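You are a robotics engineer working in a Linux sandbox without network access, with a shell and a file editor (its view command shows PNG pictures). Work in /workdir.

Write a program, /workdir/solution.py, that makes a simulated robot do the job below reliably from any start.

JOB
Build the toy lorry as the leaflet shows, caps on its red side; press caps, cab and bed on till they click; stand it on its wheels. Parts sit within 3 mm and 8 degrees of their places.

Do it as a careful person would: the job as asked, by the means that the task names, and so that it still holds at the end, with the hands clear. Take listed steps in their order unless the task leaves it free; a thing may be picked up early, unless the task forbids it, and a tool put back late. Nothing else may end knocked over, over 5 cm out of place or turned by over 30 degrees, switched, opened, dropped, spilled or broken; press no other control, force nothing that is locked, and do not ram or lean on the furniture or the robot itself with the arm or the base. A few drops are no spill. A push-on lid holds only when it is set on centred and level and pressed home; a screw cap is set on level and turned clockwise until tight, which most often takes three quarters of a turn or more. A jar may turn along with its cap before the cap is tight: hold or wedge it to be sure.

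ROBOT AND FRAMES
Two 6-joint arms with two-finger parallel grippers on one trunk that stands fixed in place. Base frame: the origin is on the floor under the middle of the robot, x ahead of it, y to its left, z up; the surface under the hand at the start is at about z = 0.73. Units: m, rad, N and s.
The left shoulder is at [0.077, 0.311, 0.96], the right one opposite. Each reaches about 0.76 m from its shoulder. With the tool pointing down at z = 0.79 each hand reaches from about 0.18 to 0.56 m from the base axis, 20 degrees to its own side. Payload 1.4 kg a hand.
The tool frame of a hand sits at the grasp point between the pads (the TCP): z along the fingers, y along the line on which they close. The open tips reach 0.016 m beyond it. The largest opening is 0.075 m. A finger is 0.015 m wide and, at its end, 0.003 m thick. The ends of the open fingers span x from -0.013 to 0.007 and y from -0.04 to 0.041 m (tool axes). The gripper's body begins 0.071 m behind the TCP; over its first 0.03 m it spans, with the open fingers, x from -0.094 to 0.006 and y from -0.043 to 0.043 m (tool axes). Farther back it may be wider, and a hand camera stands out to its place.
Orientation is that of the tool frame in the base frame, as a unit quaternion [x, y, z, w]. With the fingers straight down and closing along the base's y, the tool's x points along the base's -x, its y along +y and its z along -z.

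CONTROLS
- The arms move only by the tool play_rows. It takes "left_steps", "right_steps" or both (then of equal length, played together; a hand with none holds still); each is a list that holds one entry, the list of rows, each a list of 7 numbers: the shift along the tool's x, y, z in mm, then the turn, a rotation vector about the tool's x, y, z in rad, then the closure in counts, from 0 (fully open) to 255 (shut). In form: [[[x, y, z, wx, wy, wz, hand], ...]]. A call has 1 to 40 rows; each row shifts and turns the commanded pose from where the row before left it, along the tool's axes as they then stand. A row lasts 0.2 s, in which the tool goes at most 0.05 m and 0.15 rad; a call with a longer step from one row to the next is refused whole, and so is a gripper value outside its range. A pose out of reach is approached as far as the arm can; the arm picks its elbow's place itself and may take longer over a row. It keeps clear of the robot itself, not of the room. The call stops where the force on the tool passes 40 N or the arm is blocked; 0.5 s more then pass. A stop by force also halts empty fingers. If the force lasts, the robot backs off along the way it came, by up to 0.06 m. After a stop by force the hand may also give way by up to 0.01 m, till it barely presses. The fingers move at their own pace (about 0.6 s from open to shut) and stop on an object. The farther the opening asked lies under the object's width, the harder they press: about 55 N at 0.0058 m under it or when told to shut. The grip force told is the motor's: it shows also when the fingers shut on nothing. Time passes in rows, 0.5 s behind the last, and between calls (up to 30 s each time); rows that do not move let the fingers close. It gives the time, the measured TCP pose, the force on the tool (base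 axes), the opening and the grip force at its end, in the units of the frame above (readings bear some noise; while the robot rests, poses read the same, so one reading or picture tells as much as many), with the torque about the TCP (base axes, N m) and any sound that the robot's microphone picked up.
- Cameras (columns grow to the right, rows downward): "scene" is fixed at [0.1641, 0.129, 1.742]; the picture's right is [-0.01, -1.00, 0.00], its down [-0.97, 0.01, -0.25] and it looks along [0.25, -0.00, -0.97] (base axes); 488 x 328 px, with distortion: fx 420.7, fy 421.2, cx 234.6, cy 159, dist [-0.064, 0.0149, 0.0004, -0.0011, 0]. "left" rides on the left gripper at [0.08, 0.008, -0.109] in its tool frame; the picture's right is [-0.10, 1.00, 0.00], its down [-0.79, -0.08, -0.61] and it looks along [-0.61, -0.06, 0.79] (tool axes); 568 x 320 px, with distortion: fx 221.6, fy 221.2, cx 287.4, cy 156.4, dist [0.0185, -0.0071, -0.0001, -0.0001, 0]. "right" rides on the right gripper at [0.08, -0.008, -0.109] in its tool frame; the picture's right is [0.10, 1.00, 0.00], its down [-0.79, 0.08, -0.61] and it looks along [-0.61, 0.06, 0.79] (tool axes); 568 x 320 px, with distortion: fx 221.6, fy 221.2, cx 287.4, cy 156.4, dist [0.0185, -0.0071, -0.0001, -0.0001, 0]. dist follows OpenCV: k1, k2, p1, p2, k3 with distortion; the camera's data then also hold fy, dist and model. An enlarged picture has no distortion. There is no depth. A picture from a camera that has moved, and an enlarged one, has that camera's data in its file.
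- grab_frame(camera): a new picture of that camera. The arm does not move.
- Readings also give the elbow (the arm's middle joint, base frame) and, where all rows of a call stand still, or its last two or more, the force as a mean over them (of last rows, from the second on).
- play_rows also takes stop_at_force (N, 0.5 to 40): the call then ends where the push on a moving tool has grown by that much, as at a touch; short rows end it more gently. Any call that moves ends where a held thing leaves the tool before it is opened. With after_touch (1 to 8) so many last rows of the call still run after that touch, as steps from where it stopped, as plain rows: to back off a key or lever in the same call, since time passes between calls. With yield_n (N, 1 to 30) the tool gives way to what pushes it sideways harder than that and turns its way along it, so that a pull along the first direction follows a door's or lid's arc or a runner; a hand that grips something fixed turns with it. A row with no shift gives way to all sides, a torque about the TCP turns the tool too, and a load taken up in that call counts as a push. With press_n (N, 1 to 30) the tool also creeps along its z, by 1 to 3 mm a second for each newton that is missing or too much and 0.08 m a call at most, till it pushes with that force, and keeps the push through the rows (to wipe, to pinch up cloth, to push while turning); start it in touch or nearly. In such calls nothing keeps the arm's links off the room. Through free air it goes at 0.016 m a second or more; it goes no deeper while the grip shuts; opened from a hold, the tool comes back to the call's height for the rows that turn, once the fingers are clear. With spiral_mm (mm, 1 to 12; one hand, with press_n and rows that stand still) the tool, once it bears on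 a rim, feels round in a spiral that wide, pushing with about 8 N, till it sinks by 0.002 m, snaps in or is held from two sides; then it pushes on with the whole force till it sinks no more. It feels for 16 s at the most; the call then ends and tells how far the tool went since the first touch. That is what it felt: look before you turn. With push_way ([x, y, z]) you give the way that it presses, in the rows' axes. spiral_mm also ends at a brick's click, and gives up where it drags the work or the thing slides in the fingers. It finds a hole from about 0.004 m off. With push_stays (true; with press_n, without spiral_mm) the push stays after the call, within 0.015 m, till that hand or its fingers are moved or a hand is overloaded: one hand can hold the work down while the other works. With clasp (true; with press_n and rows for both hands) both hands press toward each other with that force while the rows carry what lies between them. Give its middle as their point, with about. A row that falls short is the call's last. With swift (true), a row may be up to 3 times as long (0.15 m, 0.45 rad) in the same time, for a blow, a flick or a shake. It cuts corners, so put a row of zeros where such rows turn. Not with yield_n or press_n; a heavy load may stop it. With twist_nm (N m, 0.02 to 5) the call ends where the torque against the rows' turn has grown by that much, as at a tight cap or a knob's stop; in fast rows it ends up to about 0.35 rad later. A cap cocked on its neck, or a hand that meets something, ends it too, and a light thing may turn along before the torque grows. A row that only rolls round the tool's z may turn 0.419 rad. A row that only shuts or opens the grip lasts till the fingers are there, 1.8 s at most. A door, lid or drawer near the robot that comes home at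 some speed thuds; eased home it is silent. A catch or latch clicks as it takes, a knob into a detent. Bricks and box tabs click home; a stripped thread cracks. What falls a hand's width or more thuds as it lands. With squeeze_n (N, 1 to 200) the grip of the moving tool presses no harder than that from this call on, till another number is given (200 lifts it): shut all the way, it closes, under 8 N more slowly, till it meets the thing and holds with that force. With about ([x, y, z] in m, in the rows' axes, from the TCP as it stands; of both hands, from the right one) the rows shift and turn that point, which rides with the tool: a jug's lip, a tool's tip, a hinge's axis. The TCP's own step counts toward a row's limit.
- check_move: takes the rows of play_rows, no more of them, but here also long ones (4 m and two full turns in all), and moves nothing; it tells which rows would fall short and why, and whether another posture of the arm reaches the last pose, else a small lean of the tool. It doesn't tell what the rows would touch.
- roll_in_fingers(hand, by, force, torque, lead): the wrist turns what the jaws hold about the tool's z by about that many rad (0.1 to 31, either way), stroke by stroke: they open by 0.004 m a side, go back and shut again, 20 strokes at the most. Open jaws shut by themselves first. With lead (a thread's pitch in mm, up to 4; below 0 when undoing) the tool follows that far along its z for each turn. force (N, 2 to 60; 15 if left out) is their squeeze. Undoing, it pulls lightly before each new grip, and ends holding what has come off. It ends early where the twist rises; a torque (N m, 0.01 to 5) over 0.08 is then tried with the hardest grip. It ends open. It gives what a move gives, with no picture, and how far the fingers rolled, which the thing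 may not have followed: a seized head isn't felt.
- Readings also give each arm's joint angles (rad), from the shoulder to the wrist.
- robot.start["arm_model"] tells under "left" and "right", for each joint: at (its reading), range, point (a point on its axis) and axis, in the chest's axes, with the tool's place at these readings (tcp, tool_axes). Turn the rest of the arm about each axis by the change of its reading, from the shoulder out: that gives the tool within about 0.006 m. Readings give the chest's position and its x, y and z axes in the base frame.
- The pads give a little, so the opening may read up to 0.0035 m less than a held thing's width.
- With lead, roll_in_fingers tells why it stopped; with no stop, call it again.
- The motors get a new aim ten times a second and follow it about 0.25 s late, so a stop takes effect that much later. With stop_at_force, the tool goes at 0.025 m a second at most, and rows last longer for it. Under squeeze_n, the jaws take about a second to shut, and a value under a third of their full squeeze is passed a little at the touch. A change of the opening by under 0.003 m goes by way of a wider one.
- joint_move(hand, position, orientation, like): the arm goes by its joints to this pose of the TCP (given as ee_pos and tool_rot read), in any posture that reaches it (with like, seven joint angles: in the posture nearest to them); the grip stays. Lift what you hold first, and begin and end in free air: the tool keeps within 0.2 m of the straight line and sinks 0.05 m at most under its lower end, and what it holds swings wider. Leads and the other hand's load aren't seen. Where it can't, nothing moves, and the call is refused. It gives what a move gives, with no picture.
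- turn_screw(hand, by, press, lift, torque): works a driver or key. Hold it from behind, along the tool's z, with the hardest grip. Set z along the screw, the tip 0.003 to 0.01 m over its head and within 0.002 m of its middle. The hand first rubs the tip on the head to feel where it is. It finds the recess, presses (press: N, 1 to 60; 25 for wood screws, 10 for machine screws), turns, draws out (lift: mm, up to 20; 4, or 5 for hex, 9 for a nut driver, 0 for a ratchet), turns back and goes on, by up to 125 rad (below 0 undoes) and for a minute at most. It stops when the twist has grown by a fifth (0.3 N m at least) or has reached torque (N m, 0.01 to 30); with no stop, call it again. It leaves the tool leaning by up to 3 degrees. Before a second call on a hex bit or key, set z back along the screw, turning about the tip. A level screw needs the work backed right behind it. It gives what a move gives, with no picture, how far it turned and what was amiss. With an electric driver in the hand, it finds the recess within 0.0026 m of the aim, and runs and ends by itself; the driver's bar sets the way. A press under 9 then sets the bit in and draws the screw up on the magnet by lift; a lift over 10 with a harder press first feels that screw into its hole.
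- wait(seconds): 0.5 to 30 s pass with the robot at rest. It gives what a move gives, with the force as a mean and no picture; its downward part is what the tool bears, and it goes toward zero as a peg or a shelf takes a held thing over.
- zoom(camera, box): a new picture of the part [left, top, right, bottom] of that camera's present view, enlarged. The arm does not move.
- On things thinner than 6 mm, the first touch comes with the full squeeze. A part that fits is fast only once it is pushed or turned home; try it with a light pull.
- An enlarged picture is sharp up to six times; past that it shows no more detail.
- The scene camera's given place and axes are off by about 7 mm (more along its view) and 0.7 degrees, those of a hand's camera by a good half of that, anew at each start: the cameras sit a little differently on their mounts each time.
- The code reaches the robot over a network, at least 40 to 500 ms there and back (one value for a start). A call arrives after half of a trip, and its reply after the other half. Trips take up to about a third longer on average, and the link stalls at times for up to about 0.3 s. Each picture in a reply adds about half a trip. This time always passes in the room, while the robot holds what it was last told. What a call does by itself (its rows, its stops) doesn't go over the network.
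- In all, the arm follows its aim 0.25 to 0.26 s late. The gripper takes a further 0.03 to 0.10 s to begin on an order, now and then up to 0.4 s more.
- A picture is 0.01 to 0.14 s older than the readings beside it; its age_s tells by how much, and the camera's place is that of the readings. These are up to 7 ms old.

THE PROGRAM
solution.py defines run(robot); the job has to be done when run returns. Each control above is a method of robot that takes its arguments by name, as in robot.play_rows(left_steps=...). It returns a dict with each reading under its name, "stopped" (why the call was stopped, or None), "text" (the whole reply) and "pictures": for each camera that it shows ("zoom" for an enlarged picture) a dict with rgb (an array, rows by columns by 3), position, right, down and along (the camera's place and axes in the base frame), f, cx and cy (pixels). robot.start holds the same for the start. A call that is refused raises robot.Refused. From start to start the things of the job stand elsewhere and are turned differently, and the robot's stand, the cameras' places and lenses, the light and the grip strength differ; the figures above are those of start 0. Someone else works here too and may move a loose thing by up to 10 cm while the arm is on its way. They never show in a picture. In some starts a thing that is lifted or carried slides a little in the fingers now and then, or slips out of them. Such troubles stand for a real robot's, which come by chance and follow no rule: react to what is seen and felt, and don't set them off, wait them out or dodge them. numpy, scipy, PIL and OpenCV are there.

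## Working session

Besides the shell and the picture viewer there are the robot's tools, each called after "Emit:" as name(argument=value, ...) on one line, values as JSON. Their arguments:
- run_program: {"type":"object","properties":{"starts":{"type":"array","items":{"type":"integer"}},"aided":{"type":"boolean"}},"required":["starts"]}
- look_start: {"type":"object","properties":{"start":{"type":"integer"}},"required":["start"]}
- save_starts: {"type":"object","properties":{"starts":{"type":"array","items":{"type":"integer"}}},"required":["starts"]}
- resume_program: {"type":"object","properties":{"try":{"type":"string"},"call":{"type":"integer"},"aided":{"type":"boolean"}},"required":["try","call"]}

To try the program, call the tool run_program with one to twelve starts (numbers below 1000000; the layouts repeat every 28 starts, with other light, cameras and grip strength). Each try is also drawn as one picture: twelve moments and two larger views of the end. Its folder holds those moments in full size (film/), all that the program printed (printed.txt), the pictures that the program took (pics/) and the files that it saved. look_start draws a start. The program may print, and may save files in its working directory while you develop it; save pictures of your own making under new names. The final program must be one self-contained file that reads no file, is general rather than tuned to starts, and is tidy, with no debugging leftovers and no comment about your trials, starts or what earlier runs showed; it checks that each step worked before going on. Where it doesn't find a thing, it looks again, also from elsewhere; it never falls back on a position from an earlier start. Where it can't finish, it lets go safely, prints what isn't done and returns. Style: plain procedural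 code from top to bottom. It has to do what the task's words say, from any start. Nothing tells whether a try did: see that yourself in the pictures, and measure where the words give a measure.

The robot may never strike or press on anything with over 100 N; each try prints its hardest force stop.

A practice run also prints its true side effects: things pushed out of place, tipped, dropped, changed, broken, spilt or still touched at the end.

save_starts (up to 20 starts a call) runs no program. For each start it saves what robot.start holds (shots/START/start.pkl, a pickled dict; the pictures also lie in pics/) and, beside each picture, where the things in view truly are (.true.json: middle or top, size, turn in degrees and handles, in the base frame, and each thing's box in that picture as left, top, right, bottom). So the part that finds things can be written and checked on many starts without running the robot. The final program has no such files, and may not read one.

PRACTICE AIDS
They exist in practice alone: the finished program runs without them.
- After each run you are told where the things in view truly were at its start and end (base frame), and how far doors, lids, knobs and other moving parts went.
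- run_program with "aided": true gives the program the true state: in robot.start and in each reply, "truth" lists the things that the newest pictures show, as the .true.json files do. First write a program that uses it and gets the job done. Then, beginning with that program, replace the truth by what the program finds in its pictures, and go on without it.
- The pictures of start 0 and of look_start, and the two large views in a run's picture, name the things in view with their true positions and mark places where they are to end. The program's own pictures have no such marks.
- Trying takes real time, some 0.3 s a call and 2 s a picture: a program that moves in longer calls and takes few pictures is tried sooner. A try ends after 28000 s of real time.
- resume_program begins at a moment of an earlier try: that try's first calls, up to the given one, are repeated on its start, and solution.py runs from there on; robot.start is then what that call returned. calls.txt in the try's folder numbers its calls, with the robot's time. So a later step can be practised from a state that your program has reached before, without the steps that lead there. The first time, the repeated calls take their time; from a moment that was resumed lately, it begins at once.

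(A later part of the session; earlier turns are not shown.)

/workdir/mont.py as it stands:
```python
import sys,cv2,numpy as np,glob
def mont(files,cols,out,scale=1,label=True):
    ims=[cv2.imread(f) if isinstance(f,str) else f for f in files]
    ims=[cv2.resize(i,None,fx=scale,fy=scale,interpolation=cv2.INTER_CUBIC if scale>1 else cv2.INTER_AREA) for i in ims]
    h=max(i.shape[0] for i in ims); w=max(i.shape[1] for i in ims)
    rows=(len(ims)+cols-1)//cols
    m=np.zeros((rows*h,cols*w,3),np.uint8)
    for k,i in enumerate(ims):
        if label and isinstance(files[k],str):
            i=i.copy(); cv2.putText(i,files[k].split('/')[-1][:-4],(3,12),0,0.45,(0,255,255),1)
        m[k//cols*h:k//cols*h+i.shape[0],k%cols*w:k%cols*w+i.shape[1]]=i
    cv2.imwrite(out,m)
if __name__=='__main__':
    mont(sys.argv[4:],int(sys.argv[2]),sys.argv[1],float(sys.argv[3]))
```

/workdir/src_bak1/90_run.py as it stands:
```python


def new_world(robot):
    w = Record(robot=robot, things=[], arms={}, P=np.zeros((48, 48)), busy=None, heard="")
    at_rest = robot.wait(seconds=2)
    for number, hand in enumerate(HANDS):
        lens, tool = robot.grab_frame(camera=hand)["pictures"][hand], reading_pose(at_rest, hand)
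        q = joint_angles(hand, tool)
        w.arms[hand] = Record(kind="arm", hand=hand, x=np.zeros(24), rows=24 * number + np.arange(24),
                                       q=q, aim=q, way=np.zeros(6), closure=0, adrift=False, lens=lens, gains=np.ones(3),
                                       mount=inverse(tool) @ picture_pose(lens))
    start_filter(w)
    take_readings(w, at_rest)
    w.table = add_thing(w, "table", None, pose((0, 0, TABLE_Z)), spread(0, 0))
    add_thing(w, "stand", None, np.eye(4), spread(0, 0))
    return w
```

```bash
cd /workdir; cat src/90_run.py src/dev.py; cat t_replay.py; cat t_plan.py; cat build.py
```

```text
# ---------------------------------------------------------------- the steps of the leaflet

STACK = (("wheel", 0), ("spacer", 14), ("chassis", 28), ("spacer", 72), ("wheel", 86), ("cap", 101.5))
STANDING = pose((0, 0, 15.5 * MM))
ATTEMPTS, MOST_MOVES = 8, 6


def carry_out(w, move):
    pick(w, move.arm, move.thing, move.grip)
    put(w, move.arm, move.thing, move.place)


def bring_near(w):
    """Parts that the growing stack would put out of reach are first laid where they are easy to take."""
    for thing in loose(w, "wheel") + loose(w, "spacer") + loose(w, "cap"):
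        later = functools.partial(cost_when_built, w, thing)
        for _ in range(MOST_MOVES):
            if thing not in w.things or later() < EASY:
                break
            move = next_move(w, [thing], functools.partial(plan_stop, w, thing, w.rests[thing.kind][:1], later))
            if move.cost == np.inf:
                break
            carry_out(w, move)


def part_at(w, place):
    """The part that shows where one was last brought to this place, or near there. None if there is none."""
    if w.brought is None:
        return None
    there = [thing for thing in children(w, place.parent)
             if thing.kind == place.kind and norm(thing.T[:3, 3] - w.brought[:3, 3]) < 30 * MM]
    thing = there[0] if there else add_thing(w, place.kind, place.parent, w.brought, SEATED)
    if place.clicks and has_clicked(w):
        measure_all(w, picture(w, w.busy, corners_of(thing, where(thing))))
        return thing
    for doubt in (spread(0, 0), spread((2, 2, 10), (4, 4, 0))):
        loosen(w, thing, doubt)
        if look_for(w, thing):
            return thing
    drop_thing(w, thing)
    w.brought = None
    return None


def fit_part(w, place):
    """Brings a part to the place, with such moves before as that takes, and checks that it is home."""
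    for _ in range(MOST_MOVES):
        there = part_at(w, place)
        if there and (has_clicked(w) if place.clicks else abs(there.T[2, 3] - w.brought[2, 3]) < 3 * MM):
            return
        things = [there] if there else find(w, place.kind)
        move = next_move(w, things, functools.partial(plan_route, w, things, place))
        if move.cost == np.inf:
            search(w, place.kind, len(things) + 1)
            raise Setback(f"no hand can bring a {place.kind} to its place")
        carry_out(w, move)
    raise Setback(f"the {place.kind} does not get home")


def fit_on_axle(w, kind, number, height):
    fit_part(w, place_on_axle(kind, w.axles[number], height))


def fit_chassis(w, height):
    fit_part(w, place_for_chassis(w.jig, height))


def model_lorry(w, chassis):
    """From now on the wheels and caps go with the chassis, which hangs in the play of their bores when it stands."""
    for thing in [thing for thing in w.things if thing.kind in ROUND or thing.parent is chassis]:
        if thing in w.things:
            drop_thing(w, thing)
    play = spread((0.4, 1.2, 0.3 if is_standing(w, chassis) else 3), (1.5, 0, 1.5))
    for x, (kind, height) in itertools.product((-AXLE_X, AXLE_X), STACK):
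        if kind != "chassis":
            hang = (1.5 if kind == "wheel" else 0.5) * MM
            add_thing(w, kind, chassis, pose((x, (50 - height) * MM, AXLE_HEIGHT + hang), turn_x(np.pi / 2)), play)
    for kind in w.on_deck:
        add_thing(w, kind, chassis, place_on_deck(kind, chassis).poses[0][1], SEATED)
    w.rests["chassis"] = [STANDING]


def is_standing(w, chassis):
    return chassis.parent is w.table and chassis.T[2, 2] > 0.98


def stand_lorry(w):
    """Stands the lorry on its wheels, if it isn't, where the cab and the bed are easy to bring. Gives its chassis."""
    def cost_of_deck():
        return sum(min(plan_move(w, thing, place_on_deck(kind, chassis)).cost, HARD) / 4
                   for kind in ("cab", "bed") for thing in loose(w, kind)[:1])

    chassis = ([thing for thing in children(w, w.jig) if thing.kind == "chassis"] or find(w, "chassis"))[0]
    if not children(w, chassis):
        model_lorry(w, chassis)
    if not is_standing(w, chassis):
        move = next_move(w, [chassis], functools.partial(plan_stop, w, chassis, [STANDING], cost_of_deck))
        if move.cost == np.inf:
            raise Setback("no hand can lift the lorry")
        carry_out(w, move)
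        if move.thing is not chassis:
            return stand_lorry(w)
        model_lorry(w, chassis)
        if not look_for(w, chassis):
            lose(w, chassis, "does not stand where it was put")
    return chassis


def fit_on_deck(w, kind):
    fit_part(w, place_on_deck(kind, stand_lorry(w)))
    w.on_deck.append(kind)


def clear_hands(w):
    for arm in w.arms.values():
        park(w, arm)


def leaflet_steps():
    steps = [("find the jig and the parts", survey), ("bring the far parts near", bring_near)]
    for layer, (kind, height) in enumerate(STACK, 1):
        if kind == "chassis":
            steps.append(("put the chassis on the axles", fit_chassis, height * MM))
        else:
            steps += [(f"put a {kind} on axle {number + 1} (layer {layer})", fit_on_axle, kind, number, height * MM)
                      for number in (0, 1)]
    steps.append(("stand the lorry on its wheels", stand_lorry))
    return steps + [(f"press the {kind} on", fit_on_deck, kind) for kind in ("cab", "bed")]


def persist(w, step, *details):
    """Does a step. After a setback it frees the hand and tries again, each time with more variety."""
    w.brought, w.heard = None, ""
    for attempt in range(ATTEMPTS):
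        w.variety = 2 * attempt
        try:
            free_hand(w)
            step(w, *details)
            return True
        except (Setback, w.robot.Refused) as trouble:
            print(f"Setback: {trouble}.")
    return False


def new_world(robot):
    w = Record(robot=robot, things=[], arms={}, P=np.zeros((48, 48)), heard="", on_deck=[], variety=0,
               dice=np.random.default_rng(0), last_seen=dict.fromkeys(PARTS, MIDDLE),
               rests={kind: [resting(kind, np.eye(3))] for kind in [*PARTS, "jig"]})
    at_rest = robot.wait(seconds=2)
    for number, hand in enumerate(HANDS):
        lens, tool = robot.grab_frame(camera=hand)["pictures"][hand], reading_pose(at_rest, hand)
        q = joint_angles(hand, tool)
        w.busy = w.arms[hand] = Record(
            kind="arm", hand=hand, x=np.zeros(24), rows=24 * number + np.arange(24), q=q, aim=q, way=np.zeros(6),
            adrift=False, way_back=[], closure=0, lens=lens, gains=np.ones(3), mount=inverse(tool) @ picture_pose(lens))
    start_filter(w)
    take_readings(w, at_rest)
    w.table = add_thing(w, "table", None, pose((0, 0, TABLE_Z)), spread(0, 0))
    add_thing(w, "stand", None, np.eye(4), spread(0, 0))
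    return w


def run(robot):
    w, steps = new_world(robot), leaflet_steps()
    while steps and persist(w, *steps[0][1:]):
        steps.pop(0)
    if not persist(w, clear_hands):
        steps.append(("take the hands clear",))
    print("Not done: " + "; ".join(step[0] for step in steps) if steps else "The lorry is built and stands on its wheels.")
import pickle, time, sys, traceback, types
np.set_printoptions(precision=1, suppress=True, linewidth=200)
NAMES={'toy wheel':'wheel','short spacer':'spacer','red cap':'cap','lorry chassis':'chassis','lorry cab':'cab','load bed':'bed','steel axle':'axle'}
DEV=Record(calls=0,truth=[],t=0,log=open('log.txt','w'),texts=open('texts.txt','w'),shots=True,seen='',place=None,step=0)
sys.modules['rec']=types.ModuleType('rec'); sys.modules['rec'].Record=Record; Record.__module__='rec'
def restore(robot,path):
    DEV.calls,DEV.step,w=pickle.load(open(path,'rb')); w.robot=Spy(robot); return w
def say(*a):
    print('%4d %5.0f'%(DEV.calls,DEV.t),*a,file=DEV.log,flush=True)
class Spy:
    def __init__(s,robot): s.r=robot; s.start=robot.start; s.Refused=robot.Refused
    def __getattr__(s,name):
        def call(**k):
            DEV.calls+=1
            r=getattr(s.r,name)(**k); DEV.t=r.get('t',DEV.t)
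            if r.get('truth'): DEV.truth=r['truth']
            if name!='zoom': print(DEV.calls,name,{a:b for a,b in k.items() if 'steps' not in a},r['text'],file=DEV.texts,flush=True)
            if r.get('stopped'): say('STOPPED',r['stopped'])
            for l in r['text'].splitlines():
                if l.startswith('heard'): say('HEARD',l)
            return r
        return call
def true_of(t):
    c=where(t)@np.r_[0,0,0.051 if t.kind=='axle' else 0.0125 if t.kind=='chassis' else HEIGHT[t.kind]/2,1]
    L=[x for x in DEV.truth if NAMES.get(x['name'])==t.kind]
    if not L: return None,c[:3]
    return min(L,key=lambda x:norm(np.array(x['centre'])-c[:3])),c[:3]
def wrap(name,before=None,after=None):
    f=globals()[name]
    def g(*a,**k):
        if before: before(*a,**k)
        r=f(*a,**k)
        if after: after(r,*a,**k)
        return r
    globals()[name]=g
def dump(w,name):
    r=w.robot; w.robot=None
    pickle.dump((DEV.calls,DEV.step,w),open(name,'wb')); w.robot=r
def overlay(w,view):
    im=np.clip(255*(np.clip(view.rgb[:,:,::-1],0,255)/255)**0.7,0,255).astype(np.uint8).copy(); C=camera_pose(view.arm)
    for t in w.things:
        if t.kind in PLAINEST_FIRST and t.shapes:
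            p,n,k,sh=outline(view,t,inverse(C)@where(t),solids_in_view(w,view,t))
            for u in pixels(view,p): cv2.circle(im,tuple(int(x) for x in np.rint(u)),1,(0,255,0),-1)
    cv2.imwrite('o%04d.jpg'%view.call,im,[cv2.IMWRITE_JPEG_QUALITY,85])
def _pic(v,w,arm,about=None): v.call=DEV.calls
wrap('picture',after=_pic)
def _fit(r,w,view,thing,*a,**k): thing.last=r and tuple(round(float(x),2) for x in (r.support,r.surprise,r.share))
wrap('fit',after=_fit)
def _ma(r,w,view):
    if DEV.shots and hasattr(w,'jig'): overlay(w,view)
    DEV.seen=' '.join('%s%s%.2f/%.1f'%(t.kind[:3],'+' if t in r else '-',*t.last[:2]) for t in w.things if getattr(t,'last',None) and (t.last[2]>0.3 or t in r))
wrap('measure_all',after=_ma)
def relerr(w,arm):
    s=''
    for t in children(w,arm):
        P=DEV.place
        if P is None or P.parent is w.table: continue
        o=P.parent if P.parent.kind!='jig' else w.axles[0]
        (a,ca),(b,cb)=true_of(t),true_of(o)
        if a and b:
            R=turn_z(b['yaw']*DEG-yaw_of(where(o))) if o.kind=='chassis' else np.eye(3)
            s+=' err%s tilt%s/%s'%((R@(ca-cb)-(np.array(a['centre'])-b['centre']))/MM,a['tilt'],b['tilt'])
    return s
def _ci(r,w,arm,aim,about,steps):
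    miss=difference(shifted(aim(),steps[-1]),where(arm))
    say(' in h%.0f miss'%(norm(steps[-1])/MM),miss[:3]/MM,relerr(w,arm),'|',DEV.seen)
wrap('come_in',after=_ci)
def _st0(w,arm,goal,tol): DEV.c0=DEV.calls
def _st(r,w,arm,goal,tol): say(' settled',DEV.calls-DEV.c0,difference(goal,where(arm))[:3]/MM)
wrap('settle',_st0,_st)
def _ha(r,arm,T): say(' height %.1f of %.1f'%(r/MM,DEV.place.rise/MM),'side',(where(arm)-T)[:2,3]/MM,'F',arm.force)
wrap('height_above',after=_ha)
def _pd(r,w,arm,force):
    P=DEV.place; t=children(w,arm)
    say(' push',force,'F',arm.force,'at',(inverse(where(P.parent))@where(t[0]))[:3,3]/MM if P and t else '')
wrap('push_down',after=_pd)
def _pick(w,arm,thing,grip): DEV.place=None; say('PICK',thing.kind,arm.hand,where(thing)[:3,3]*1000,'up',where(thing)[2,:3],'dir',thing.direction,'gripcost %.1f w%.0f'%(grip.cost,grip.width/MM))
def _picked(r,w,arm,thing,grip): say(' held',arm.opening/MM,difference(thing.T,inverse(grip.T))[:3]/MM,difference(thing.T,inverse(grip.T))[3:]/DEG,thing.last)
wrap('pick',_pick,_picked)
def _so(r,w,arm,T): say(' at lean %.0f q'%(np.arccos(-T[2,2])/DEG),(arm.q/DEG).round(),'|',DEV.seen)
wrap('stand_off',after=_so)
def _put(w,arm,thing,place,*a): DEV.place=place; say('PUT',thing.kind,'on',place.parent.kind)
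wrap('put',_put)
def _lf(r,w,thing): say(' look_for',thing.kind,r,thing.T[:3,3]/MM,DEV.seen)
wrap('look_for',after=_lf)
def table_list(w): return ' '.join('%s%d(%.0f,%.0f%s)'%(t.kind[:3],t.seen,*(t.T[:2,3]*1000),'' if t.T[2,2]>0.9 else ' up%s'%t.T[2,:3].round()) for t in children(w,w.table))
def _se0(w,kind,count): DEV.c1=DEV.calls
def _se(r,w,kind,count):
    if DEV.calls>DEV.c1: say('SEARCHED',kind,count,'calls',DEV.calls-DEV.c1,table_list(w))
wrap('search',_se0,_se)
def _sv(r,w): say('SURVEY',table_list(w))
wrap('survey',after=_sv)
def _nm0(*a): DEV.cpu=time.process_time()
def _nm(r,*a): say('MOVE cost %.1f'%r.cost,(r.thing.kind,r.place.parent.kind) if r.cost<np.inf else '','cpu %.0f'%(time.process_time()-DEV.cpu))
wrap('next_move',_nm0,_nm)
def _as(r,w,view,thing,found):
    if r is not found: say('SLID',thing.kind,difference(inverse(where(view.arm))@r.pose,thing.T)/np.r_[[MM]*3,[DEG]*3],'%.2f/%.1f -> %.2f/%.1f'%(found.support,found.surprise,r.support,r.surprise))
wrap('after_slide',after=_as)
def _ti(r,w,view,kind,starts,unseen):
    if r and hasattr(w,'bench'): say('NOTICED',kind,r.T[:3,3]/MM,r.T[2,:3],r.seen,r.last)
wrap('take_in',after=_ti)
def _ps(w,step,*d): say('STEP',DEV.step,step.__name__,*d,'cpu %.0f'%time.process_time()); dump(w,'w%04d.pkl'%DEV.calls); DEV.step+=1
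wrap('persist',_ps)
def _sb(self,*a): Exception.__init__(self,*a); say('SETBACK',*a)
Setback.__init__=_sb
DEV.mv=open('moves.txt','w')
def _pl0(w,arm,aims): DEV.q0,DEV.a0=arm.q.copy(),arm.aim.copy()
def _pl(r,w,arm,aims): print(DEV.calls,int(arm.hand=='left'),len(aims),len(children(w,arm)),*np.r_[DEV.q0,DEV.a0,aims[max(len(aims)-2,0)],arm.aim,arm.q,arm.force].round(5),file=DEV.mv,flush=True)
wrap('play',_pl0,_pl)
_run,_new_world,_steps=run,new_world,leaflet_steps
def run(robot):
    global new_world,leaflet_steps
    if RESUME:
        w=restore(robot,'/workdir/runs/'+RESUME); new_world=lambda r:w; leaflet_steps=lambda first=DEV.step:_steps()[first:]
    try: _run(Spy(robot))
    except Exception:
        say('CRASH',traceback.format_exc()); raise
RESUME=None
"""replay(run_dir, upto_call): restores the last dumped state before that call and replays the recorded replies."""
import sys,os,re,json,glob,ast,types,pickle
os.makedirs('/workdir/v/rp',exist_ok=True); os.chdir('/workdir/v/rp')
src=open('/workdir/core.py').read()+'\n'+open('/workdir/src/dev.py').read()
exec(compile(src,'/workdir/v/dev_all.py','exec'),globals()); open('/workdir/v/dev_all.py','w').write(src)
sys.path.insert(0,'/workdir'); from mont import mont
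class Stop(BaseException): pass
class Replay:
    start=None
    class Refused(Exception): pass
    def __init__(s,d,upto):
        s.d=d; s.upto=upto; s.T={}
        for m in re.finditer(r'^(\d+) (\w+) (\{.*?\}) (.*?)(?=^\d+ \w+ \{|\Z)',open(d+'/texts.txt').read(),re.S|re.M): s.T[int(m[1])]=(m[2],m[4])
        s.names={int(l.split()[0]):l.split()[3] for l in open(d+'/calls.txt')}
        fs=sorted([f[:-5] for f in glob.glob(d+'/pics/*.json') if '/000_' not in f and 'true' not in f],key=lambda f:int(f.split('/')[-1].split('_')[0]))
        s.pics=dict(zip([n for n in sorted(s.names) if s.names[n] in('zoom','grab_frame')],fs))
    def __getattr__(s,name):
        def call(**k):
            n=DEV.calls
            if n>s.upto: raise Stop()
            if s.names[n]!=name: print('DIVERGED at',n,name,s.names[n]); raise Stop()
            if name in('zoom','grab_frame'):
                cam='zoom' if name=='zoom' else k['camera']; f=s.pics[n]
                j=json.load(open(f+'.json')); j['rgb']=cv2.imread(f+'.png')[:,:,::-1]
                return dict(text='',stopped=None,pictures={cam:j})
            text=s.T[n][1]; r=dict(text=text,stopped=None)
            for l in text.splitlines():
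                if l.startswith('stopped'): r['stopped']=l
                elif ': ' in l:
                    a,b=l.split(': ',1)
                    try: r[a]=ast.literal_eval(b)
                    except Exception: pass
            return r
        return call
LAST=Record()
def _keep(v,w,arm,about=None): LAST.view=v; LAST.w=w; LAST.before=pickle.dumps((v,Record(**{**w.__dict__,'robot':None}))); 
wrap('picture',after=_keep)
def state_at(run,call,quiet=True):
    """(view, w) as they were right after picture `call` was taken."""
    d='/workdir/runs/'+run; fs=[f for f in sorted(glob.glob(d+'/w*.pkl')) if int(f[-8:-4])<call]
    if not quiet: DEV.log=sys.stdout
    w=restore(Replay(d,call),fs[-1])
    try:
        for st in _steps()[DEV.step:]: persist(w,*st[1:])
    except Stop: pass
    return pickle.loads(LAST.before)
def show(w,view,name,fits=()):
    im=np.clip(255*(np.clip(view.rgb[:,:,::-1],0,255)/255)**0.7,0,255).astype(np.uint8).copy(); C=camera_pose(view.arm)
    for t,T,col in [(t,where(t),(0,255,0)) for t in w.things if t.kind in PLAINEST_FIRST]+[(t,T,(255,0,255)) for t,T in fits]:
        p,n,k,sh=outline(view,t,inverse(C)@T,solids_in_view(w,view,t))
        for u in pixels(view,p): cv2.circle(im,tuple(int(x) for x in np.rint(u)),1,col,-1)
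    cv2.imwrite('/workdir/v/'+name,im)
def brief(f): return f and 'sup %.2f sur %.1f share %.2f n %d con %.2f'%(f.support,f.surprise,f.share,f.count,f.contrast)
def state(run,call):
    return pickle.load(open('/workdir/runs/%s/w%04d.pkl'%(run,call),'rb'))[2]
def why(w,thing,top=6):
    rows=[]
    for arm in w.arms.values():
        sc=scene_at(w,arm,thing)
        for g in grips(thing):
            for turn in symmetries(thing.kind):
                T0=where(thing)
                if T0[2,:3]@turn[:3,:3]@T0[2,:3]<0.97: continue
                T=T0@turn@g.T; res=[]
                on=hand_spheres(round(wide_enough(g.width,SPARE_OPENING)/MM))
                for h in [0*UP,*way_out(T,height_of(thing))]:
                    Th=shifted(T,h); q=joint_angles(arm.hand,Th); room=np.minimum(q-JOINT_LOW,JOINT_HIGH-q)-[0,0,0,0,.12,0]
                    fr=freedom(sc,arm_spheres(arm.hand,q,on)); res.append((room.min()-9*(q[2]<0.25),room.argmin(),fr.min(),fr.argmin(),q))
                bad=sum(max(0.03-r[0],0)*10+max(0.35-r[2],0)*0.3 for r in res)
                rows.append((bad,arm.hand,g.cost,g.width,np.round(T[:3,2],2).tolist(),np.round(T[:2,0],1).tolist(),[(round(float(r[0]),2),int(r[1]),round(float(r[2]),2),sc.poses[r[3]][:3,3].round(2).tolist()) for r in res]))
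    for r in sorted(rows,key=lambda r:r[0])[:top]: print('%.2f %s c%.0f w%.3f'%r[:4],*r[4:])
from t_off import *
import time
def truth_world(s):
    w=Record(things=[],arms={},P=np.zeros((48,48)),busy=None,variety=0,dice=np.random.default_rng(0),on_deck=[],last_seen={},rests={k:[resting(k,np.eye(3))] for k in PARTS})
    for k,h in enumerate(HANDS):
        w.busy=w.arms[h]=Record(kind='arm',hand=h,x=np.zeros(24),rows=np.arange(24)+24*k,q=PARKED*[OUTWARD[h],1,1,1,1,1],opening=0.0)
    start_filter(w); w.table=add_thing(w,'table',None,pose((0,0,.73)),spread(0,0)); add_thing(w,'stand',None,np.eye(4),spread(0,0))
    T=truth(s); ax=[t for t in T if t['name']=='steel axle']; c=np.mean([t['centre'] for t in ax],0)
    w.jig=add_thing(w,'jig',w.table,pose((c[0],c[1],0),turn_z(ax[0]['yaw']*DEG)),spread(0,0))
    w.axles=[add_thing(w,'axle',w.jig,pose((x*AXLE_X,0,JIG_TOP)),spread(0,0)) for x in (-1,1)]
    add_thing(w,'leaflet',w.table,w.jig.T@pose((0,0.15,0),turn_x(LEAFLET_SLOPE)),spread(0,0))
    for t in T:
        k=NAMES.get(t['name'])
        if k and k!='axle': add_thing(w,k,w.table,pose((*t['centre'][:2],0),turn_z(t['yaw']*DEG)),spread(0,0)).direction=99
    w.bench=ConvexHull(np.vstack([corners_of(t,where(t)) for t in children(w,w.table) if t.kind!='leaflet'])[:,:2]).equations
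    return w
OUT=[]
def fake_carry(w,m):
    c,st=plan_pick(m.arm,m.thing,m.grip,scene_at(w,m.arm,m.thing)); c2,s2=plan_put(m.arm,m.place,m.grip,obstacles(w,m.arm,ROOM_TO_WORK,[base_of(w,m.place.parent)],[m.thing]))
    OUT.append('%s%s:%s%.0f%s/l%.0f'%(m.thing.kind[:3],'>T(%.2f,%.2f)'%tuple(s2.item[:2,3]) if m.place.parent is w.table else '',m.arm.hand[0].upper(),m.cost,'w' if m.grip.cost>=8 else '',np.arccos(-st.T[2,2])/DEG))
    w.busy=m.arm; seat(w,m.thing,m.place.parent,s2.item,spread(0,0))
    if m.place.parent is not w.table: w.brought=s2.item; w.heard='snap'
core.carry_out=fake_carry; core.look_for=lambda w,t:True; core.search=lambda *a:None; core.measure_all=core.picture=lambda *a:None
if __name__=='__main__':
  for s in [int(a) for a in sys.argv[1:]] or range(14):
    w=truth_world(s); t0=time.time(); OUT.clear()
    for name,step,*d in leaflet_steps()[1:]:
        w.brought,w.heard=None,''
        try: step(w,*d)
        except Setback as e: OUT.append('-' if 'to be seen' in str(e) else 'FAIL(%s)'%e)
    print(s,' '.join(OUT),'%.0fs'%(time.time()-t0),flush=True)
import glob,sys
src=''.join(open(f).read() for f in sorted(glob.glob('/workdir/src/[0-9]*.py')))
open('/workdir/core.py','w').write(src)
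if len(sys.argv)>1 and sys.argv[1]=='final': open('/workdir/solution.py','w').write(src)
elif len(sys.argv)>1: open('/workdir/solution.py','w').write(src+'\n\n'+open('/workdir/src/dev.py').read()+'\n'+''.join(a+'\n' for a in sys.argv[2:]))
```

```bash
cd /workdir; cat t_list.py; python3 t_list.py; ls runs | tail -20; grep -n "STEP\|SETBACK\|SLID\|HEARD\|STOPPED" runs/021_start10/log.txt | head -70
```

```text
from t_off import *
for s in range(14):
    T=truth(s); out=[]
    ax=[t for t in T if t['name']=='steel axle']
    c=np.mean([t['centre'] for t in ax],0)
    out.append('JIG %.3f,%.3f y%.0f'%(c[0],c[1],ax[0]['yaw']))
    for t in T:
        k=NAMES.get(t['name'],t['name'])
        if k=='axle': continue
        out.append('%s %.2f,%.2f'%(k[:3],*t['centre'][:2])+(' y%.0f'%t['yaw'] if k in('cab','bed','chassis') else ''))
    print(s,' | '.join(sorted(out)))
0 JIG 0.500,0.060 y-90 | bed 0.32,-0.04 y-25 | cab 0.33,0.17 y-44 | cap 0.23,-0.12 | cap 0.47,-0.19 | cha 0.56,-0.08 y-95 | spa 0.29,0.29 | spa 0.33,0.45 | spa 0.53,0.19 | spa 0.55,0.25 | whe 0.28,0.37 | whe 0.39,0.05 | whe 0.39,0.29 | whe 0.46,0.50
1 JIG 0.450,0.110 y-90 | bed 0.23,-0.32 y-22 | cab 0.47,-0.19 y-94 | cap 0.28,0.16 | cap 0.36,-0.30 | cha 0.28,-0.06 y-48 | spa 0.17,0.35 | spa 0.34,0.28 | spa 0.42,0.28 | whe 0.27,0.23 | whe 0.32,0.34 | whe 0.39,0.11 | whe 0.49,0.47
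2 JIG 0.550,-0.090 y-90 | bed 0.60,-0.27 y-54 | cab 0.31,-0.22 y-127 | cap 0.46,-0.23 | cap 0.51,-0.27 | cha 0.42,-0.04 y-76 | spa 0.43,-0.24 | spa 0.48,0.12 | spa 0.49,-0.16 | spa 0.50,0.01 | whe 0.32,-0.12 | whe 0.41,0.19 | whe 0.55,0.14 | whe 0.58,0.22
3 JIG 0.550,0.010 y-90 | bed 0.43,-0.18 y117 | cab 0.59,-0.32 y-8 | cap 0.43,-0.09 | cap 0.44,-0.01 | cha 0.36,0.11 y80 | spa 0.37,0.44 | spa 0.51,0.14 | spa 0.54,0.23 | spa 0.55,0.18 | whe 0.31,-0.02 | whe 0.50,0.06 | whe 0.61,0.04 | whe 0.66,0.40
4 JIG 0.550,-0.040 y-90 | bed 0.56,-0.28 y62 | cab 0.41,-0.19 y-15 | cap 0.34,-0.20 | cap 0.46,-0.27 | cha 0.32,-0.04 y-116 | spa 0.41,-0.08 | spa 0.42,0.20 | spa 0.46,0.02 | spa 0.60,0.18 | whe 0.33,0.14 | whe 0.43,0.34 | whe 0.49,0.09 | whe 0.56,0.28
5 JIG 0.500,-0.040 y-90 | bed 0.41,-0.36 y176 | cab 0.34,-0.21 y-152 | cap 0.41,-0.29 | cap 0.50,-0.20 | cha 0.37,0.01 y65 | spa 0.42,-0.11 | spa 0.42,-0.21 | spa 0.57,0.01 | whe 0.36,0.23 | whe 0.43,0.40 | whe 0.45,0.30 | whe 0.54,0.24
6 JIG 0.500,0.010 y-90 | bed 0.32,-0.12 y83 | cab 0.29,-0.32 y169 | cap 0.38,-0.06 | cap 0.41,-0.36 | cha 0.39,0.07 y66 | lea 0.74,0.12 | spa 0.28,-0.03 | spa 0.40,0.20 | spa 0.42,-0.07 | whe 0.29,0.08 | whe 0.30,0.29 | whe 0.39,0.37 | whe 0.53,0.28
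7 JIG 0.523,0.113 y-45 | bed 0.62,-0.05 y94 | cab 0.41,-0.09 y-141 | cap 0.51,-0.16 | cap 0.69,0.02 | cha 0.43,0.03 y137 | sma 0.32,0.73 | spa 0.26,0.19 | spa 0.38,0.17 | spa 0.48,0.27 | spa 0.55,0.20 | whe 0.24,0.26 | whe 0.33,-0.01 | whe 0.36,0.24 | whe 0.43,0.13
8 JIG 0.650,0.010 y-90 | bed 0.52,-0.28 y21 | cab 0.44,-0.46 y-149 | cap 0.41,0.07 | cap 0.58,-0.17 | cha 0.50,-0.07 y-164 | spa 0.42,0.41 | spa 0.46,0.24 | spa 0.51,0.18 | spa 0.60,0.16 | whe 0.46,0.31 | whe 0.47,0.09 | whe 0.58,0.23 | whe 0.73,0.09
9 JIG 0.500,0.060 y-90 | bed 0.56,-0.13 y15 | cab 0.32,-0.24 y29 | cap 0.23,-0.19 | cap 0.33,-0.33 | cha 0.37,0.01 y-139 | spa 0.40,0.22 | spa 0.47,-0.07 | spa 0.57,0.41 | spa 0.60,0.03 | whe 0.32,0.16 | whe 0.36,0.29 | whe 0.42,0.17 | whe 0.59,0.21
10 JIG 0.550,-0.090 y-90 | bed 0.32,-0.46 y-77 | cab 0.44,-0.26 y150 | cap 0.49,-0.17 | cap 0.51,-0.39 | cha 0.37,-0.06 y109 | spa 0.41,0.14 | spa 0.44,0.24 | spa 0.46,-0.05 | spa 0.49,-0.01 | whe 0.35,0.28 | whe 0.60,0.31 | whe 0.61,0.08 | whe 0.62,-0.18
11 JIG 0.594,0.043 y-45 | bed 0.78,-0.24 y60 | cab 0.51,-0.03 y-22 | cap 0.63,-0.10 | cap 0.70,-0.33 | cha 0.38,0.00 y58 | spa 0.37,0.33 | spa 0.46,0.12 | spa 0.55,0.16 | whe 0.21,0.19 | whe 0.34,0.13 | whe 0.41,-0.12 | whe 0.51,-0.23
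12 JIG 0.500,-0.040 y-90 | bed 0.35,-0.28 y18 | cab 0.56,-0.30 y-41 | cap 0.30,-0.15 | cap 0.40,-0.41 | cha 0.30,0.06 y97 | lea 0.67,0.00 | spa 0.22,0.23 | spa 0.37,0.02 | spa 0.41,-0.03 | spa 0.54,0.16 | whe 0.30,0.26 | whe 0.30,0.38 | whe 0.43,0.25 | whe 0.45,0.36
13 JIG 0.450,-0.090 y-90 | bed 0.51,-0.36 y151 | cab 0.30,-0.23 y-62 | cap 0.36,-0.13 | cap 0.37,-0.35 | cha 0.49,0.14 y-132 | lea 0.69,-0.04 | spa 0.28,-0.10 | spa 0.32,0.34 | spa 0.41,0.02 | spa 0.62,0.23 | whe 0.20,0.01 | whe 0.30,-0.04 | whe 0.36,0.12 | whe 0.37,0.24
013_start5
013_start6
013_start7
013_start8
014_start0
015_start0
016_start0
017_start4
017_start9
018_start9
019_start1
020_start0
020_start4
020_start9
021_start1
021_start10
021_start2
021_start5
021_start6
021_start7
1:   3     2 STEP 0 g cpu 0
3:  38    35 STEP 1 bring_near cpu 11
4:  38    35 STEP 2 fit_on_axle wheel 0 0.0 cpu 14
21:  68    81 STEP 3 fit_on_axle wheel 1 0.0 cpu 20
41: 117   143 STEP 4 fit_on_axle spacer 0 0.014 cpu 27
49: 133   162 SLID spacer [ 0.1 -0.2 -3.2 -0.1  0.8  0. ] 1.00/3.8 -> 1.00/0.9
59: 153   183 STEP 5 fit_on_axle spacer 1 0.014 cpu 33
77: 188   218 STEP 6 fit_chassis 0.028 cpu 38
87: 207   242 STOPPED stopped in row 6 (left hand): the held thing left the tool; the commanded pose is now the measured one
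88: 207   242 SETBACK the chassis has slipped out of the fingers
108: 244   292 STEP 7 fit_on_axle spacer 0 0.07200000000000001 cpu 48
117: 261   316 SLID spacer [ 0.5 -0.  -3.8 -0.3  0.9  0.3] 1.00/3.9 -> 0.95/1.0
127: 280   334 STEP 8 fit_on_axle spacer 1 0.07200000000000001 cpu 54
149: 319   373 STEP 9 fit_on_axle wheel 0 0.08600000000000001 cpu 61
166: 351   406 STEP 10 fit_on_axle wheel 1 0.08600000000000001 cpu 66
186: 381   436 STEP 11 fit_on_axle cap 0 0.1015 cpu 72
205: 416   473 HEARD heard: snap
209: 421   478 STEP 12 fit_on_axle cap 1 0.1015 cpu 80
219: 440   497 SLID cap [-0.1 -0.1  1.8  0.   6.6 -0. ] 0.70/0.1 -> 0.90/0.8
221: 443   499 SLID cap [ -0.5  -0.1  -1.1  -0.  -11.3  -0.1] 0.75/0.7 -> 0.97/1.2
225: 455   507 SLID cap [ 1.2  0.3  0.2  0.  11.3 -0.1] 0.60/1.4 -> 0.72/1.5
230: 460   514 STOPPED stopped in row 6 (right hand): the arm was blocked; the commanded pose is now the measured one
231: 460   514 SETBACK stopped in row 6 (right hand): the arm was blocked; the commanded pose is now the measured one
251: 505   552 HEARD heard: snap
255: 510   558 STEP 13 stand_lorry cpu 92
270: 537   597 STEP 14 fit_on_deck cab cpu 99
284: 565   627 HEARD heard: snap
288: 570   633 STEP 15 fit_on_deck bed cpu 103
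298: 585   654 SLID bed [ 0.9  0.1  1.2 -0.   0.6  0.2] 1.00/3.9 -> 1.00/0.4
303: 595   661 HEARD heard: snap
307: 600   666 STEP 16 clear_hands cpu 106
```

```bash
cd /workdir; sed -n 186,255p runs/021_start10/log.txt | cut -c1-220; grep -n "PUT cap" runs/02[01]*/log.txt
```

```text
 381   436 STEP 11 fit_on_axle cap 0 0.1015 cpu 72
 381   436 MOVE cost 2.1 ('cap', 'axle') cpu 1
 381   436 PICK cap right [ 510.3 -371.7  730. ] up [0. 0. 1.] dir 0 gripcost 0.0 w12
 385   446  at lean 20 q [-11.  40.  93.  28.   1.   4.] | cap+1.00/0.7 cap-0.00/0.0 spa-0.33/0.2
 388   449  in h15 miss [-0.8 -0.2 -2.7]  | cap+0.96/1.2
 390   450  in h5 miss [-0.1 -0.4  0.3]  | cap+0.95/0.7
 391   452  settled 1 [1.2 0.4 0.3]
 392   452  settled 0 [1.2 0.2 0.6]
 395   455  held 11.299999999999999 [-1.2 -0.  -0.3] [-0.  0.  0.] (1.0, 0.91, 0.45)
 395   455 PUT cap on axle
 397   457  at lean 20 q [17. 50. 48. 62.  0.  1.] | whe+0.67/0.5 whe+0.94/1.3 whe+0.95/0.5 cap+1.00/0.3 spa-0.00/0.0 cha+0.84/1.3
 400   459  in h32 miss [2.3 1.3 5.9]  err[-1.4 -0.4  1.6] tilt1/0 | whe+0.98/1.2 cap+0.95/0.3 cha+1.00/1.2
 404   462  in h15 miss [-0.   0.4  1.4]  err[-0.9 -0.6  1. ] tilt1/0 | whe+0.95/1.6 cap+0.95/0.4 cha+1.00/0.7
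 404   462  settled 0 [-0.   0.4  0.4]
 405   464  height 9.0 of 10.5 side [13.5  5.4] F [ 1.4 -0.1  8.7]
 406   464  push 7 F [-1.8 -1.1  5.6] at [  3.4 -13.9 110.7]
 407   466  push 0 F [-0.5 -0.2 -0.1] at [  3.2 -13.9 113.2]
 411   468  in h15 miss [-0.2 -0.4 -3.3]  err[-0.7 -1.6  0.8] tilt0/1 | whe+0.95/1.8 cap+0.88/0.2 cha+1.00/0.6
 415   472  settled 4 [2.1 0.8 2.9]
 416   473 HEARD heard: snap
 416   473  height 0.4 of 10.5 side [ 1.1 -0. ] F [-3.  -2.3  2.9]
 417   474  push 0 F [-2.6  0.  -1.2] at [ -0.8   1.  102.9]
 418   476  push 0 F [-1.  -0.4 -1.5] at [ -1.1   1.1 103. ]
 421   478 STEP 12 fit_on_axle cap 1 0.1015 cpu 80
 421   478 MOVE cost 6.2 ('cap', 'axle') cpu 1
 421   478 PICK cap right [ 489.8 -151.1  730.1] up [0. 0. 1.] dir 0 gripcost 0.0 w12
 424   483  at lean 45 q [ 18.  28. 126. -18.   3.   2.] | whe+1.00/0.5 whe+0.90/1.0 jig+0.98/1.3 whe+0.95/1.6 whe+0.95/0.9 cap+1.00/1.3 cap+1.00/1.2 cha+0.96/1.0 cap-0.00/0.0
 427   485  in h15 miss [1.2 1.4 2.8]  | cap+0.82/1.0
 429   487  in h5 miss [-0.4 -2.2 -1.4]  | cap+0.81/0.6
 430   488  settled 1 [ 0.  -0.5  0.3]
 435   492  settled 4 [ 0.7 -0.8  0.4]
 438   494  held 10.9 [-1.6 -0.   0.5] [-0.   0.3  0. ] (0.88, 0.66, 0.56)
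 438   494 PUT cap on axle
 440   497 SLID cap [-0.1 -0.1  1.8  0.   6.6 -0. ] 0.70/0.1 -> 0.90/0.8
 440   497  at lean 45 q [28. 34. 85. 16. -2. -3.] | whe+0.90/1.8 cap+0.90/0.8 cha+0.96/0.5
 443   499 SLID cap [ -0.5  -0.1  -1.1  -0.  -11.3  -0.1] 0.75/0.7 -> 0.97/1.2
 443   499  in h32 miss [4.5 4.3 8.8]  err[ 1.4 -0.3  0.2] tilt8/0 | whe+0.77/2.0 cap+0.97/1.2
 447   502  in h15 miss [ 0.6 -1.4 -2.3]  err[ 1.6 -0.6 -0.3] tilt2/0 | whe+0.98/1.3 cap-0.62/1.2
 451   504  in h15 miss [-1.5 -1.5 -5.3]  err[ 1.7 -0.5 -0.2] tilt2/0 | whe+1.00/1.2 cap-0.59/0.9
 455   507 SLID cap [ 1.2  0.3  0.2  0.  11.3 -0.1] 0.60/1.4 -> 0.72/1.5
 455   507  in h15 miss [-3.5 -2.4 -2.4]  err[ 2.6  0.1 -1. ] tilt2/0 | whe+0.99/1.1 cap+0.72/1.5
 457   509  settled 2 [ 0.8 -0.1  0.9]
 458   510  height 0.2 of 10.5 side [2.1 2.3] F [-0.1 -0.3  1.9]
 459   512  push 7 F [-0.1  0.7  8. ] at [ 1.2  0.  98.2]
 460   514 STOPPED stopped in row 6 (right hand): the arm was blocked; the commanded pose is now the measured one
 460   514 SETBACK stopped in row 6 (right hand): the arm was blocked; the commanded pose is now the measured one
 461   515  push 0 F [ 0.5 -0.9  1.3] at [  3.6  -3.5 103.2]
 462   517 PUT cap on table
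 465   520  at lean 54 q [ 57.  52.  90. -15.  -2.  -2.] | cap+0.89/0.6
 468   521  in h32 miss [-0.1 -0.7  2.2]  | cap+0.62/1.6
 470   523  in h10 miss [-0.9 -0.4 -2.5]  | cap+0.58/1.5
 472   525  push 0 F [ 0.5  0.7 -0.1] at [375.1 227.3   2.8]
 474   528 MOVE cost 4.0 ('cap', 'axle') cpu 0
 474   528 PICK cap right [375. 225. 730.] up [0. 0. 1.] dir 0 gripcost 0.0 w12
 477   531  at lean 30 q [57. 74. 29. 45. -1. -3.] | cap+1.00/0.9
 480   532  in h15 miss [0.1 4.1 1.7]  | cap+0.97/2.2
 482   534  in h5 miss [-3.4 -5.2 -6.4]  | cap+0.91/2.8
 485   536  settled 3 [1.  0.3 1.9]
 488   538  settled 2 [-1.   0.1  2.5]
 491   541  held 10.9 [-0.6  0.1 -0.5] [-0.1 -0.5  0. ] (0.96, 1.82, 0.49)
 491   541 PUT cap on axle
 493   543  at lean 29 q [28. 50. 49. 51. -1. -3.] | whe+0.96/1.6 cap+1.00/0.2 cha+0.98/0.4
 496   545  in h32 miss [-0.7  1.  -4.6]  err[-1.1 -0.9  1.2] tilt1/0 | whe+0.99/1.1 cap+1.00/0.5
 500   548  in h15 miss [0.6 1.7 7.7]  err[-0.7 -0.8  1.7] tilt2/0 | whe+0.99/1.0 cap+0.96/0.5
 504   551  settled 4 [2.2 0.2 3.4]
 505   552 HEARD heard: snap
 505   552  height 0.6 of 10.5 side [3.  0.7] F [ 1.1 -0.7  7.5]
 506   553  push 0 F [-2.4 -0.9  0.8] at [  0.2  -1.4 103.2]
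 507   554  push 0 F [-1.2 -0.9  0.7] at [  0.2  -0.5 103.1]
 510   558 STEP 13 stand_lorry cpu 92
runs/020_start0/log.txt:166: 329   393 PUT cap on axle
runs/020_start0/log.txt:184: 358   428 PUT cap on axle
runs/020_start4/log.txt:178: 367   443 PUT cap on axle
runs/020_start4/log.txt:196: 399   478 PUT cap on axle
runs/020_start9/log.txt:166: 332   409 PUT cap on axle
runs/020_start9/log.txt:184: 362   444 PUT cap on axle
runs/021_start10/log.txt:195: 395   455 PUT cap on axle
runs/021_start10/log.txt:218: 438   494 PUT cap on axle
runs/021_start10/log.txt:233: 462   517 PUT cap on table
runs/021_start10/log.txt:246: 491   541 PUT cap on axle
runs/021_start2/log.txt:183: 365   463 PUT cap on axle
runs/021_start2/log.txt:216: 422   521 PUT cap on axle
runs/021_start7/log.txt:169: 328   454 PUT cap on axle
```

```bash
cd /workdir; ls runs/021_start10/o04[0-5]*.jpg | tr '\n' ' '; python3 mont.py v/m.png 2 1.0 runs/021_start10/o0400.jpg runs/021_start10/o0404.jpg runs/021_start10/o0411.jpg runs/021_start10/o0447.jpg
```

```text
runs/021_start10/o0400.jpg runs/021_start10/o0402.jpg runs/021_start10/o0404.jpg runs/021_start10/o0409.jpg runs/021_start10/o0411.jpg runs/021_start10/o0421.jpg runs/021_start10/o0424.jpg runs/021_start10/o0425.jpg runs/021_start10/o0427.jpg runs/021_start10/o0429.jpg runs/021_start10/o0431.jpg runs/021_start10/o0438.jpg runs/021_start10/o0440.jpg runs/021_start10/o0441.jpg runs/021_start10/o0443.jpg runs/021_start10/o0445.jpg runs/021_start10/o0447.jpg runs/021_start10/o0449.jpg runs/021_start10/o0451.jpg runs/021_start10/o0453.jpg runs/021_start10/o0455.jpg 
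```

View /workdir/v/m.png

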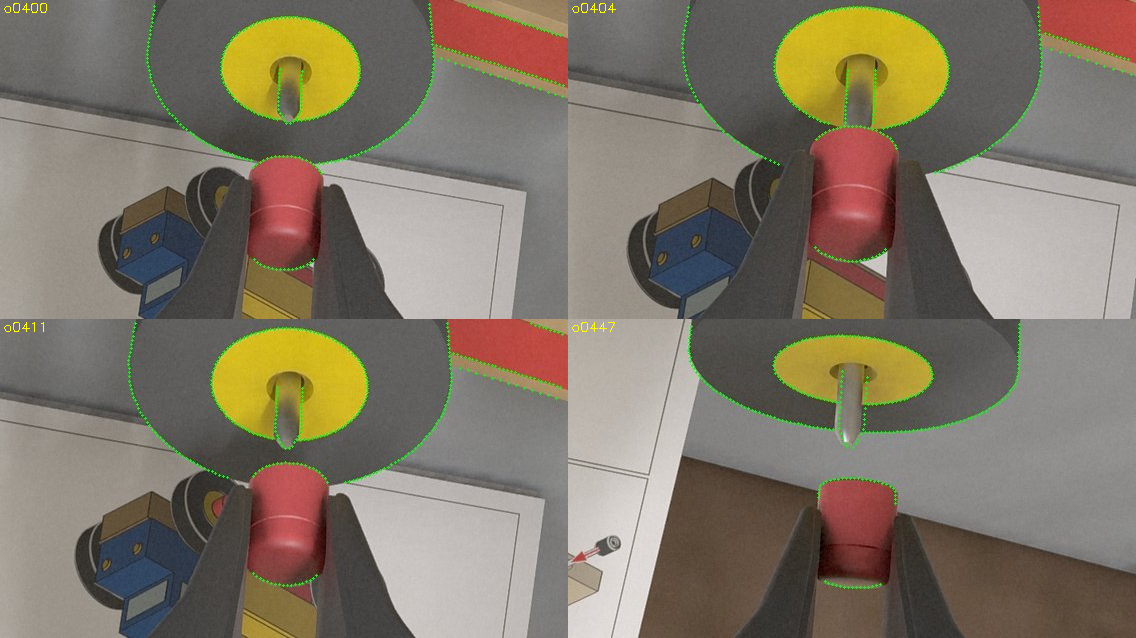

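```bash
cd /workdir; cat t_off.py t_why.py; export OMP_NUM_THREADS=1; (timeout 560 python3 t_plan.py 3 11 12 > v/p1.txt 2>&1 &) ; timeout 560 python3 t_plan.py 8 13; cat v/p1.txt
```

```text
from core import *
import core,pickle,sys,json,glob,time
from mont import mont
from t_dim import draw,NAMES
np.set_printoptions(precision=3,suppress=True,linewidth=200)
STARTS=[0,1,2,3,5,6,7,8,10,11,13]
def load(s):
    log=pickle.load(open(glob.glob(f'runs/01[23]_start{s}/log.pkl')[0],'rb'))
    w=Record(things=[],arms={},P=np.zeros((48,48)))
    for k,h in enumerate(HANDS):
        w.arms[h]=Record(kind='arm',hand=h,x=np.zeros(24),rows=np.arange(24)+24*k,q=PARKED*[OUTWARD[h],1,1,1,1,1],mount=[l for l in log if l['h']==h][0]['mount'],gains=np.ones(3),opening=0.0)
    start_filter(w); w.table=add_thing(w,'table',None,pose((0,0,.73)),spread(0,0)); add_thing(w,'stand',None,np.eye(4),spread(0,0))
    views=[];tips=[]
    for h in HANDS:
        L=[l for l in log if l['h']==h]; arm=w.arms[h]
        mk=lambda l:Record(arm=arm,q=l['q'],rgb=(l['rgb']*arm.gains).astype(np.float32),f=l['f'],centre=l['centre'],opening=l['opening'])
        balance_colours(mk(L[1])); tips.append(mk(L[0])); views+=[mk(l) for l in L[1:]]
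    return w,tips,views
def truth(s):
    T={}
    for f in glob.glob(f'shots/{s}/pics/*.true.json'):
        for t in json.load(open(f))['things']: T[tuple(t['centre'])]=t
    return list(T.values())
from t_plan import *
def why(w,thing,top=6):
    rows=[]
    for arm in w.arms.values():
        sc=scene_at(w,arm,thing)
        for g in grips(thing):
            for turn in symmetries(thing.kind):
                T0=where(thing)
                if T0[2,:3]@turn[:3,:3]@T0[2,:3]<0.97: continue
                T=T0@turn@g.T; res=[]
                on=hand_spheres(round(wide_enough(g.width,SPARE_OPENING)/MM))
                for h in [0*UP,*way_out(T,height_of(thing))]:
                    Th=shifted(T,h); q=joint_angles(arm.hand,Th); room=np.minimum(q-JOINT_LOW,JOINT_HIGH-q)-[0,0,0,0,.12,0]
                    fr=freedom(sc,arm_spheres(arm.hand,q,on)); res.append((room.min()-9*(q[2]<0.25),room.argmin(),fr.min(),fr.argmin(),q))
                bad=sum(max(0.03-r[0],0)*10+max(0.35-r[2],0)*0.3 for r in res)
                rows.append((bad,arm.hand,g.cost,g.width,T[:3,2].round(2),[(round(r[0],2),int(r[1]),round(r[2],2),sc.poses[r[3]][:3,3].round(2).tolist()) for r in res],(res[0][4]/DEG).round()))
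    for r in sorted(rows,key=lambda r:r[0])[:top]: print('%.2f %s c%.0f w%.3f'%r[:4],*r[4:])
def stack_up(w):
    for name,step,*d in leaflet_steps()[1:13]:
        w.brought,w.heard=None,''
        try: step(w,*d)
        except Setback as e: pass
if __name__=='__main__':
    s=int(sys.argv[1]); w=truth_world(s)
    if sys.argv[2]=='lorry':
        stack_up(w)
        ch=[t for t in w.things if t.kind=='chassis'][0]; model_lorry(w,ch); print(where(ch).round(3)); why(w,ch)
    else:
        t=min(loose(w,sys.argv[2]),key=lambda t:norm(t.T[:2,3]-np.array(sys.argv[3:5],float))); print(t.T[:2,3]); why(w,t,6)
8 whe:L6/l45 whe:R6/l45 spa:L6/l45 spa:R7/l45 cha:R18/l20 spa:L6/l45 spa:L9/l54 whe:L6/l45 FAIL(no hand can bring a wheel to its place) cap:L6/l45 cap:R6/l45 cha>T(0.47,0.00):R21/l90 cab:R1/l20 bed:R2/l20 23s
13 whe:R3/l20 whe:R3/l20 spa:R3/l20 spa:R2/l20 cha:L20/l0 spa:L2/l30 spa:L4/l40 whe:L1/l20 whe:R8/l20 cap:R1/l20 cap:R1/l20 cha>T(0.32,0.05):L23/l90 cab:R2/l10 bed:R1/l20 21s
3 whe>T(0.45,0.08):R7/l30 whe:L4/l30 whe:R4/l30 spa:L3/l30 spa:L4/l40 cha:L19/l0 spa:L2/l30 spa:L4/l40 whe:L3/l30 FAIL(no hand can bring a wheel to its place) cap:L2/l30 cap:R3/l30 cha>T(0.38,0.00):R20/l90 cab:R1/l20 bed:R1/l10 26s
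```

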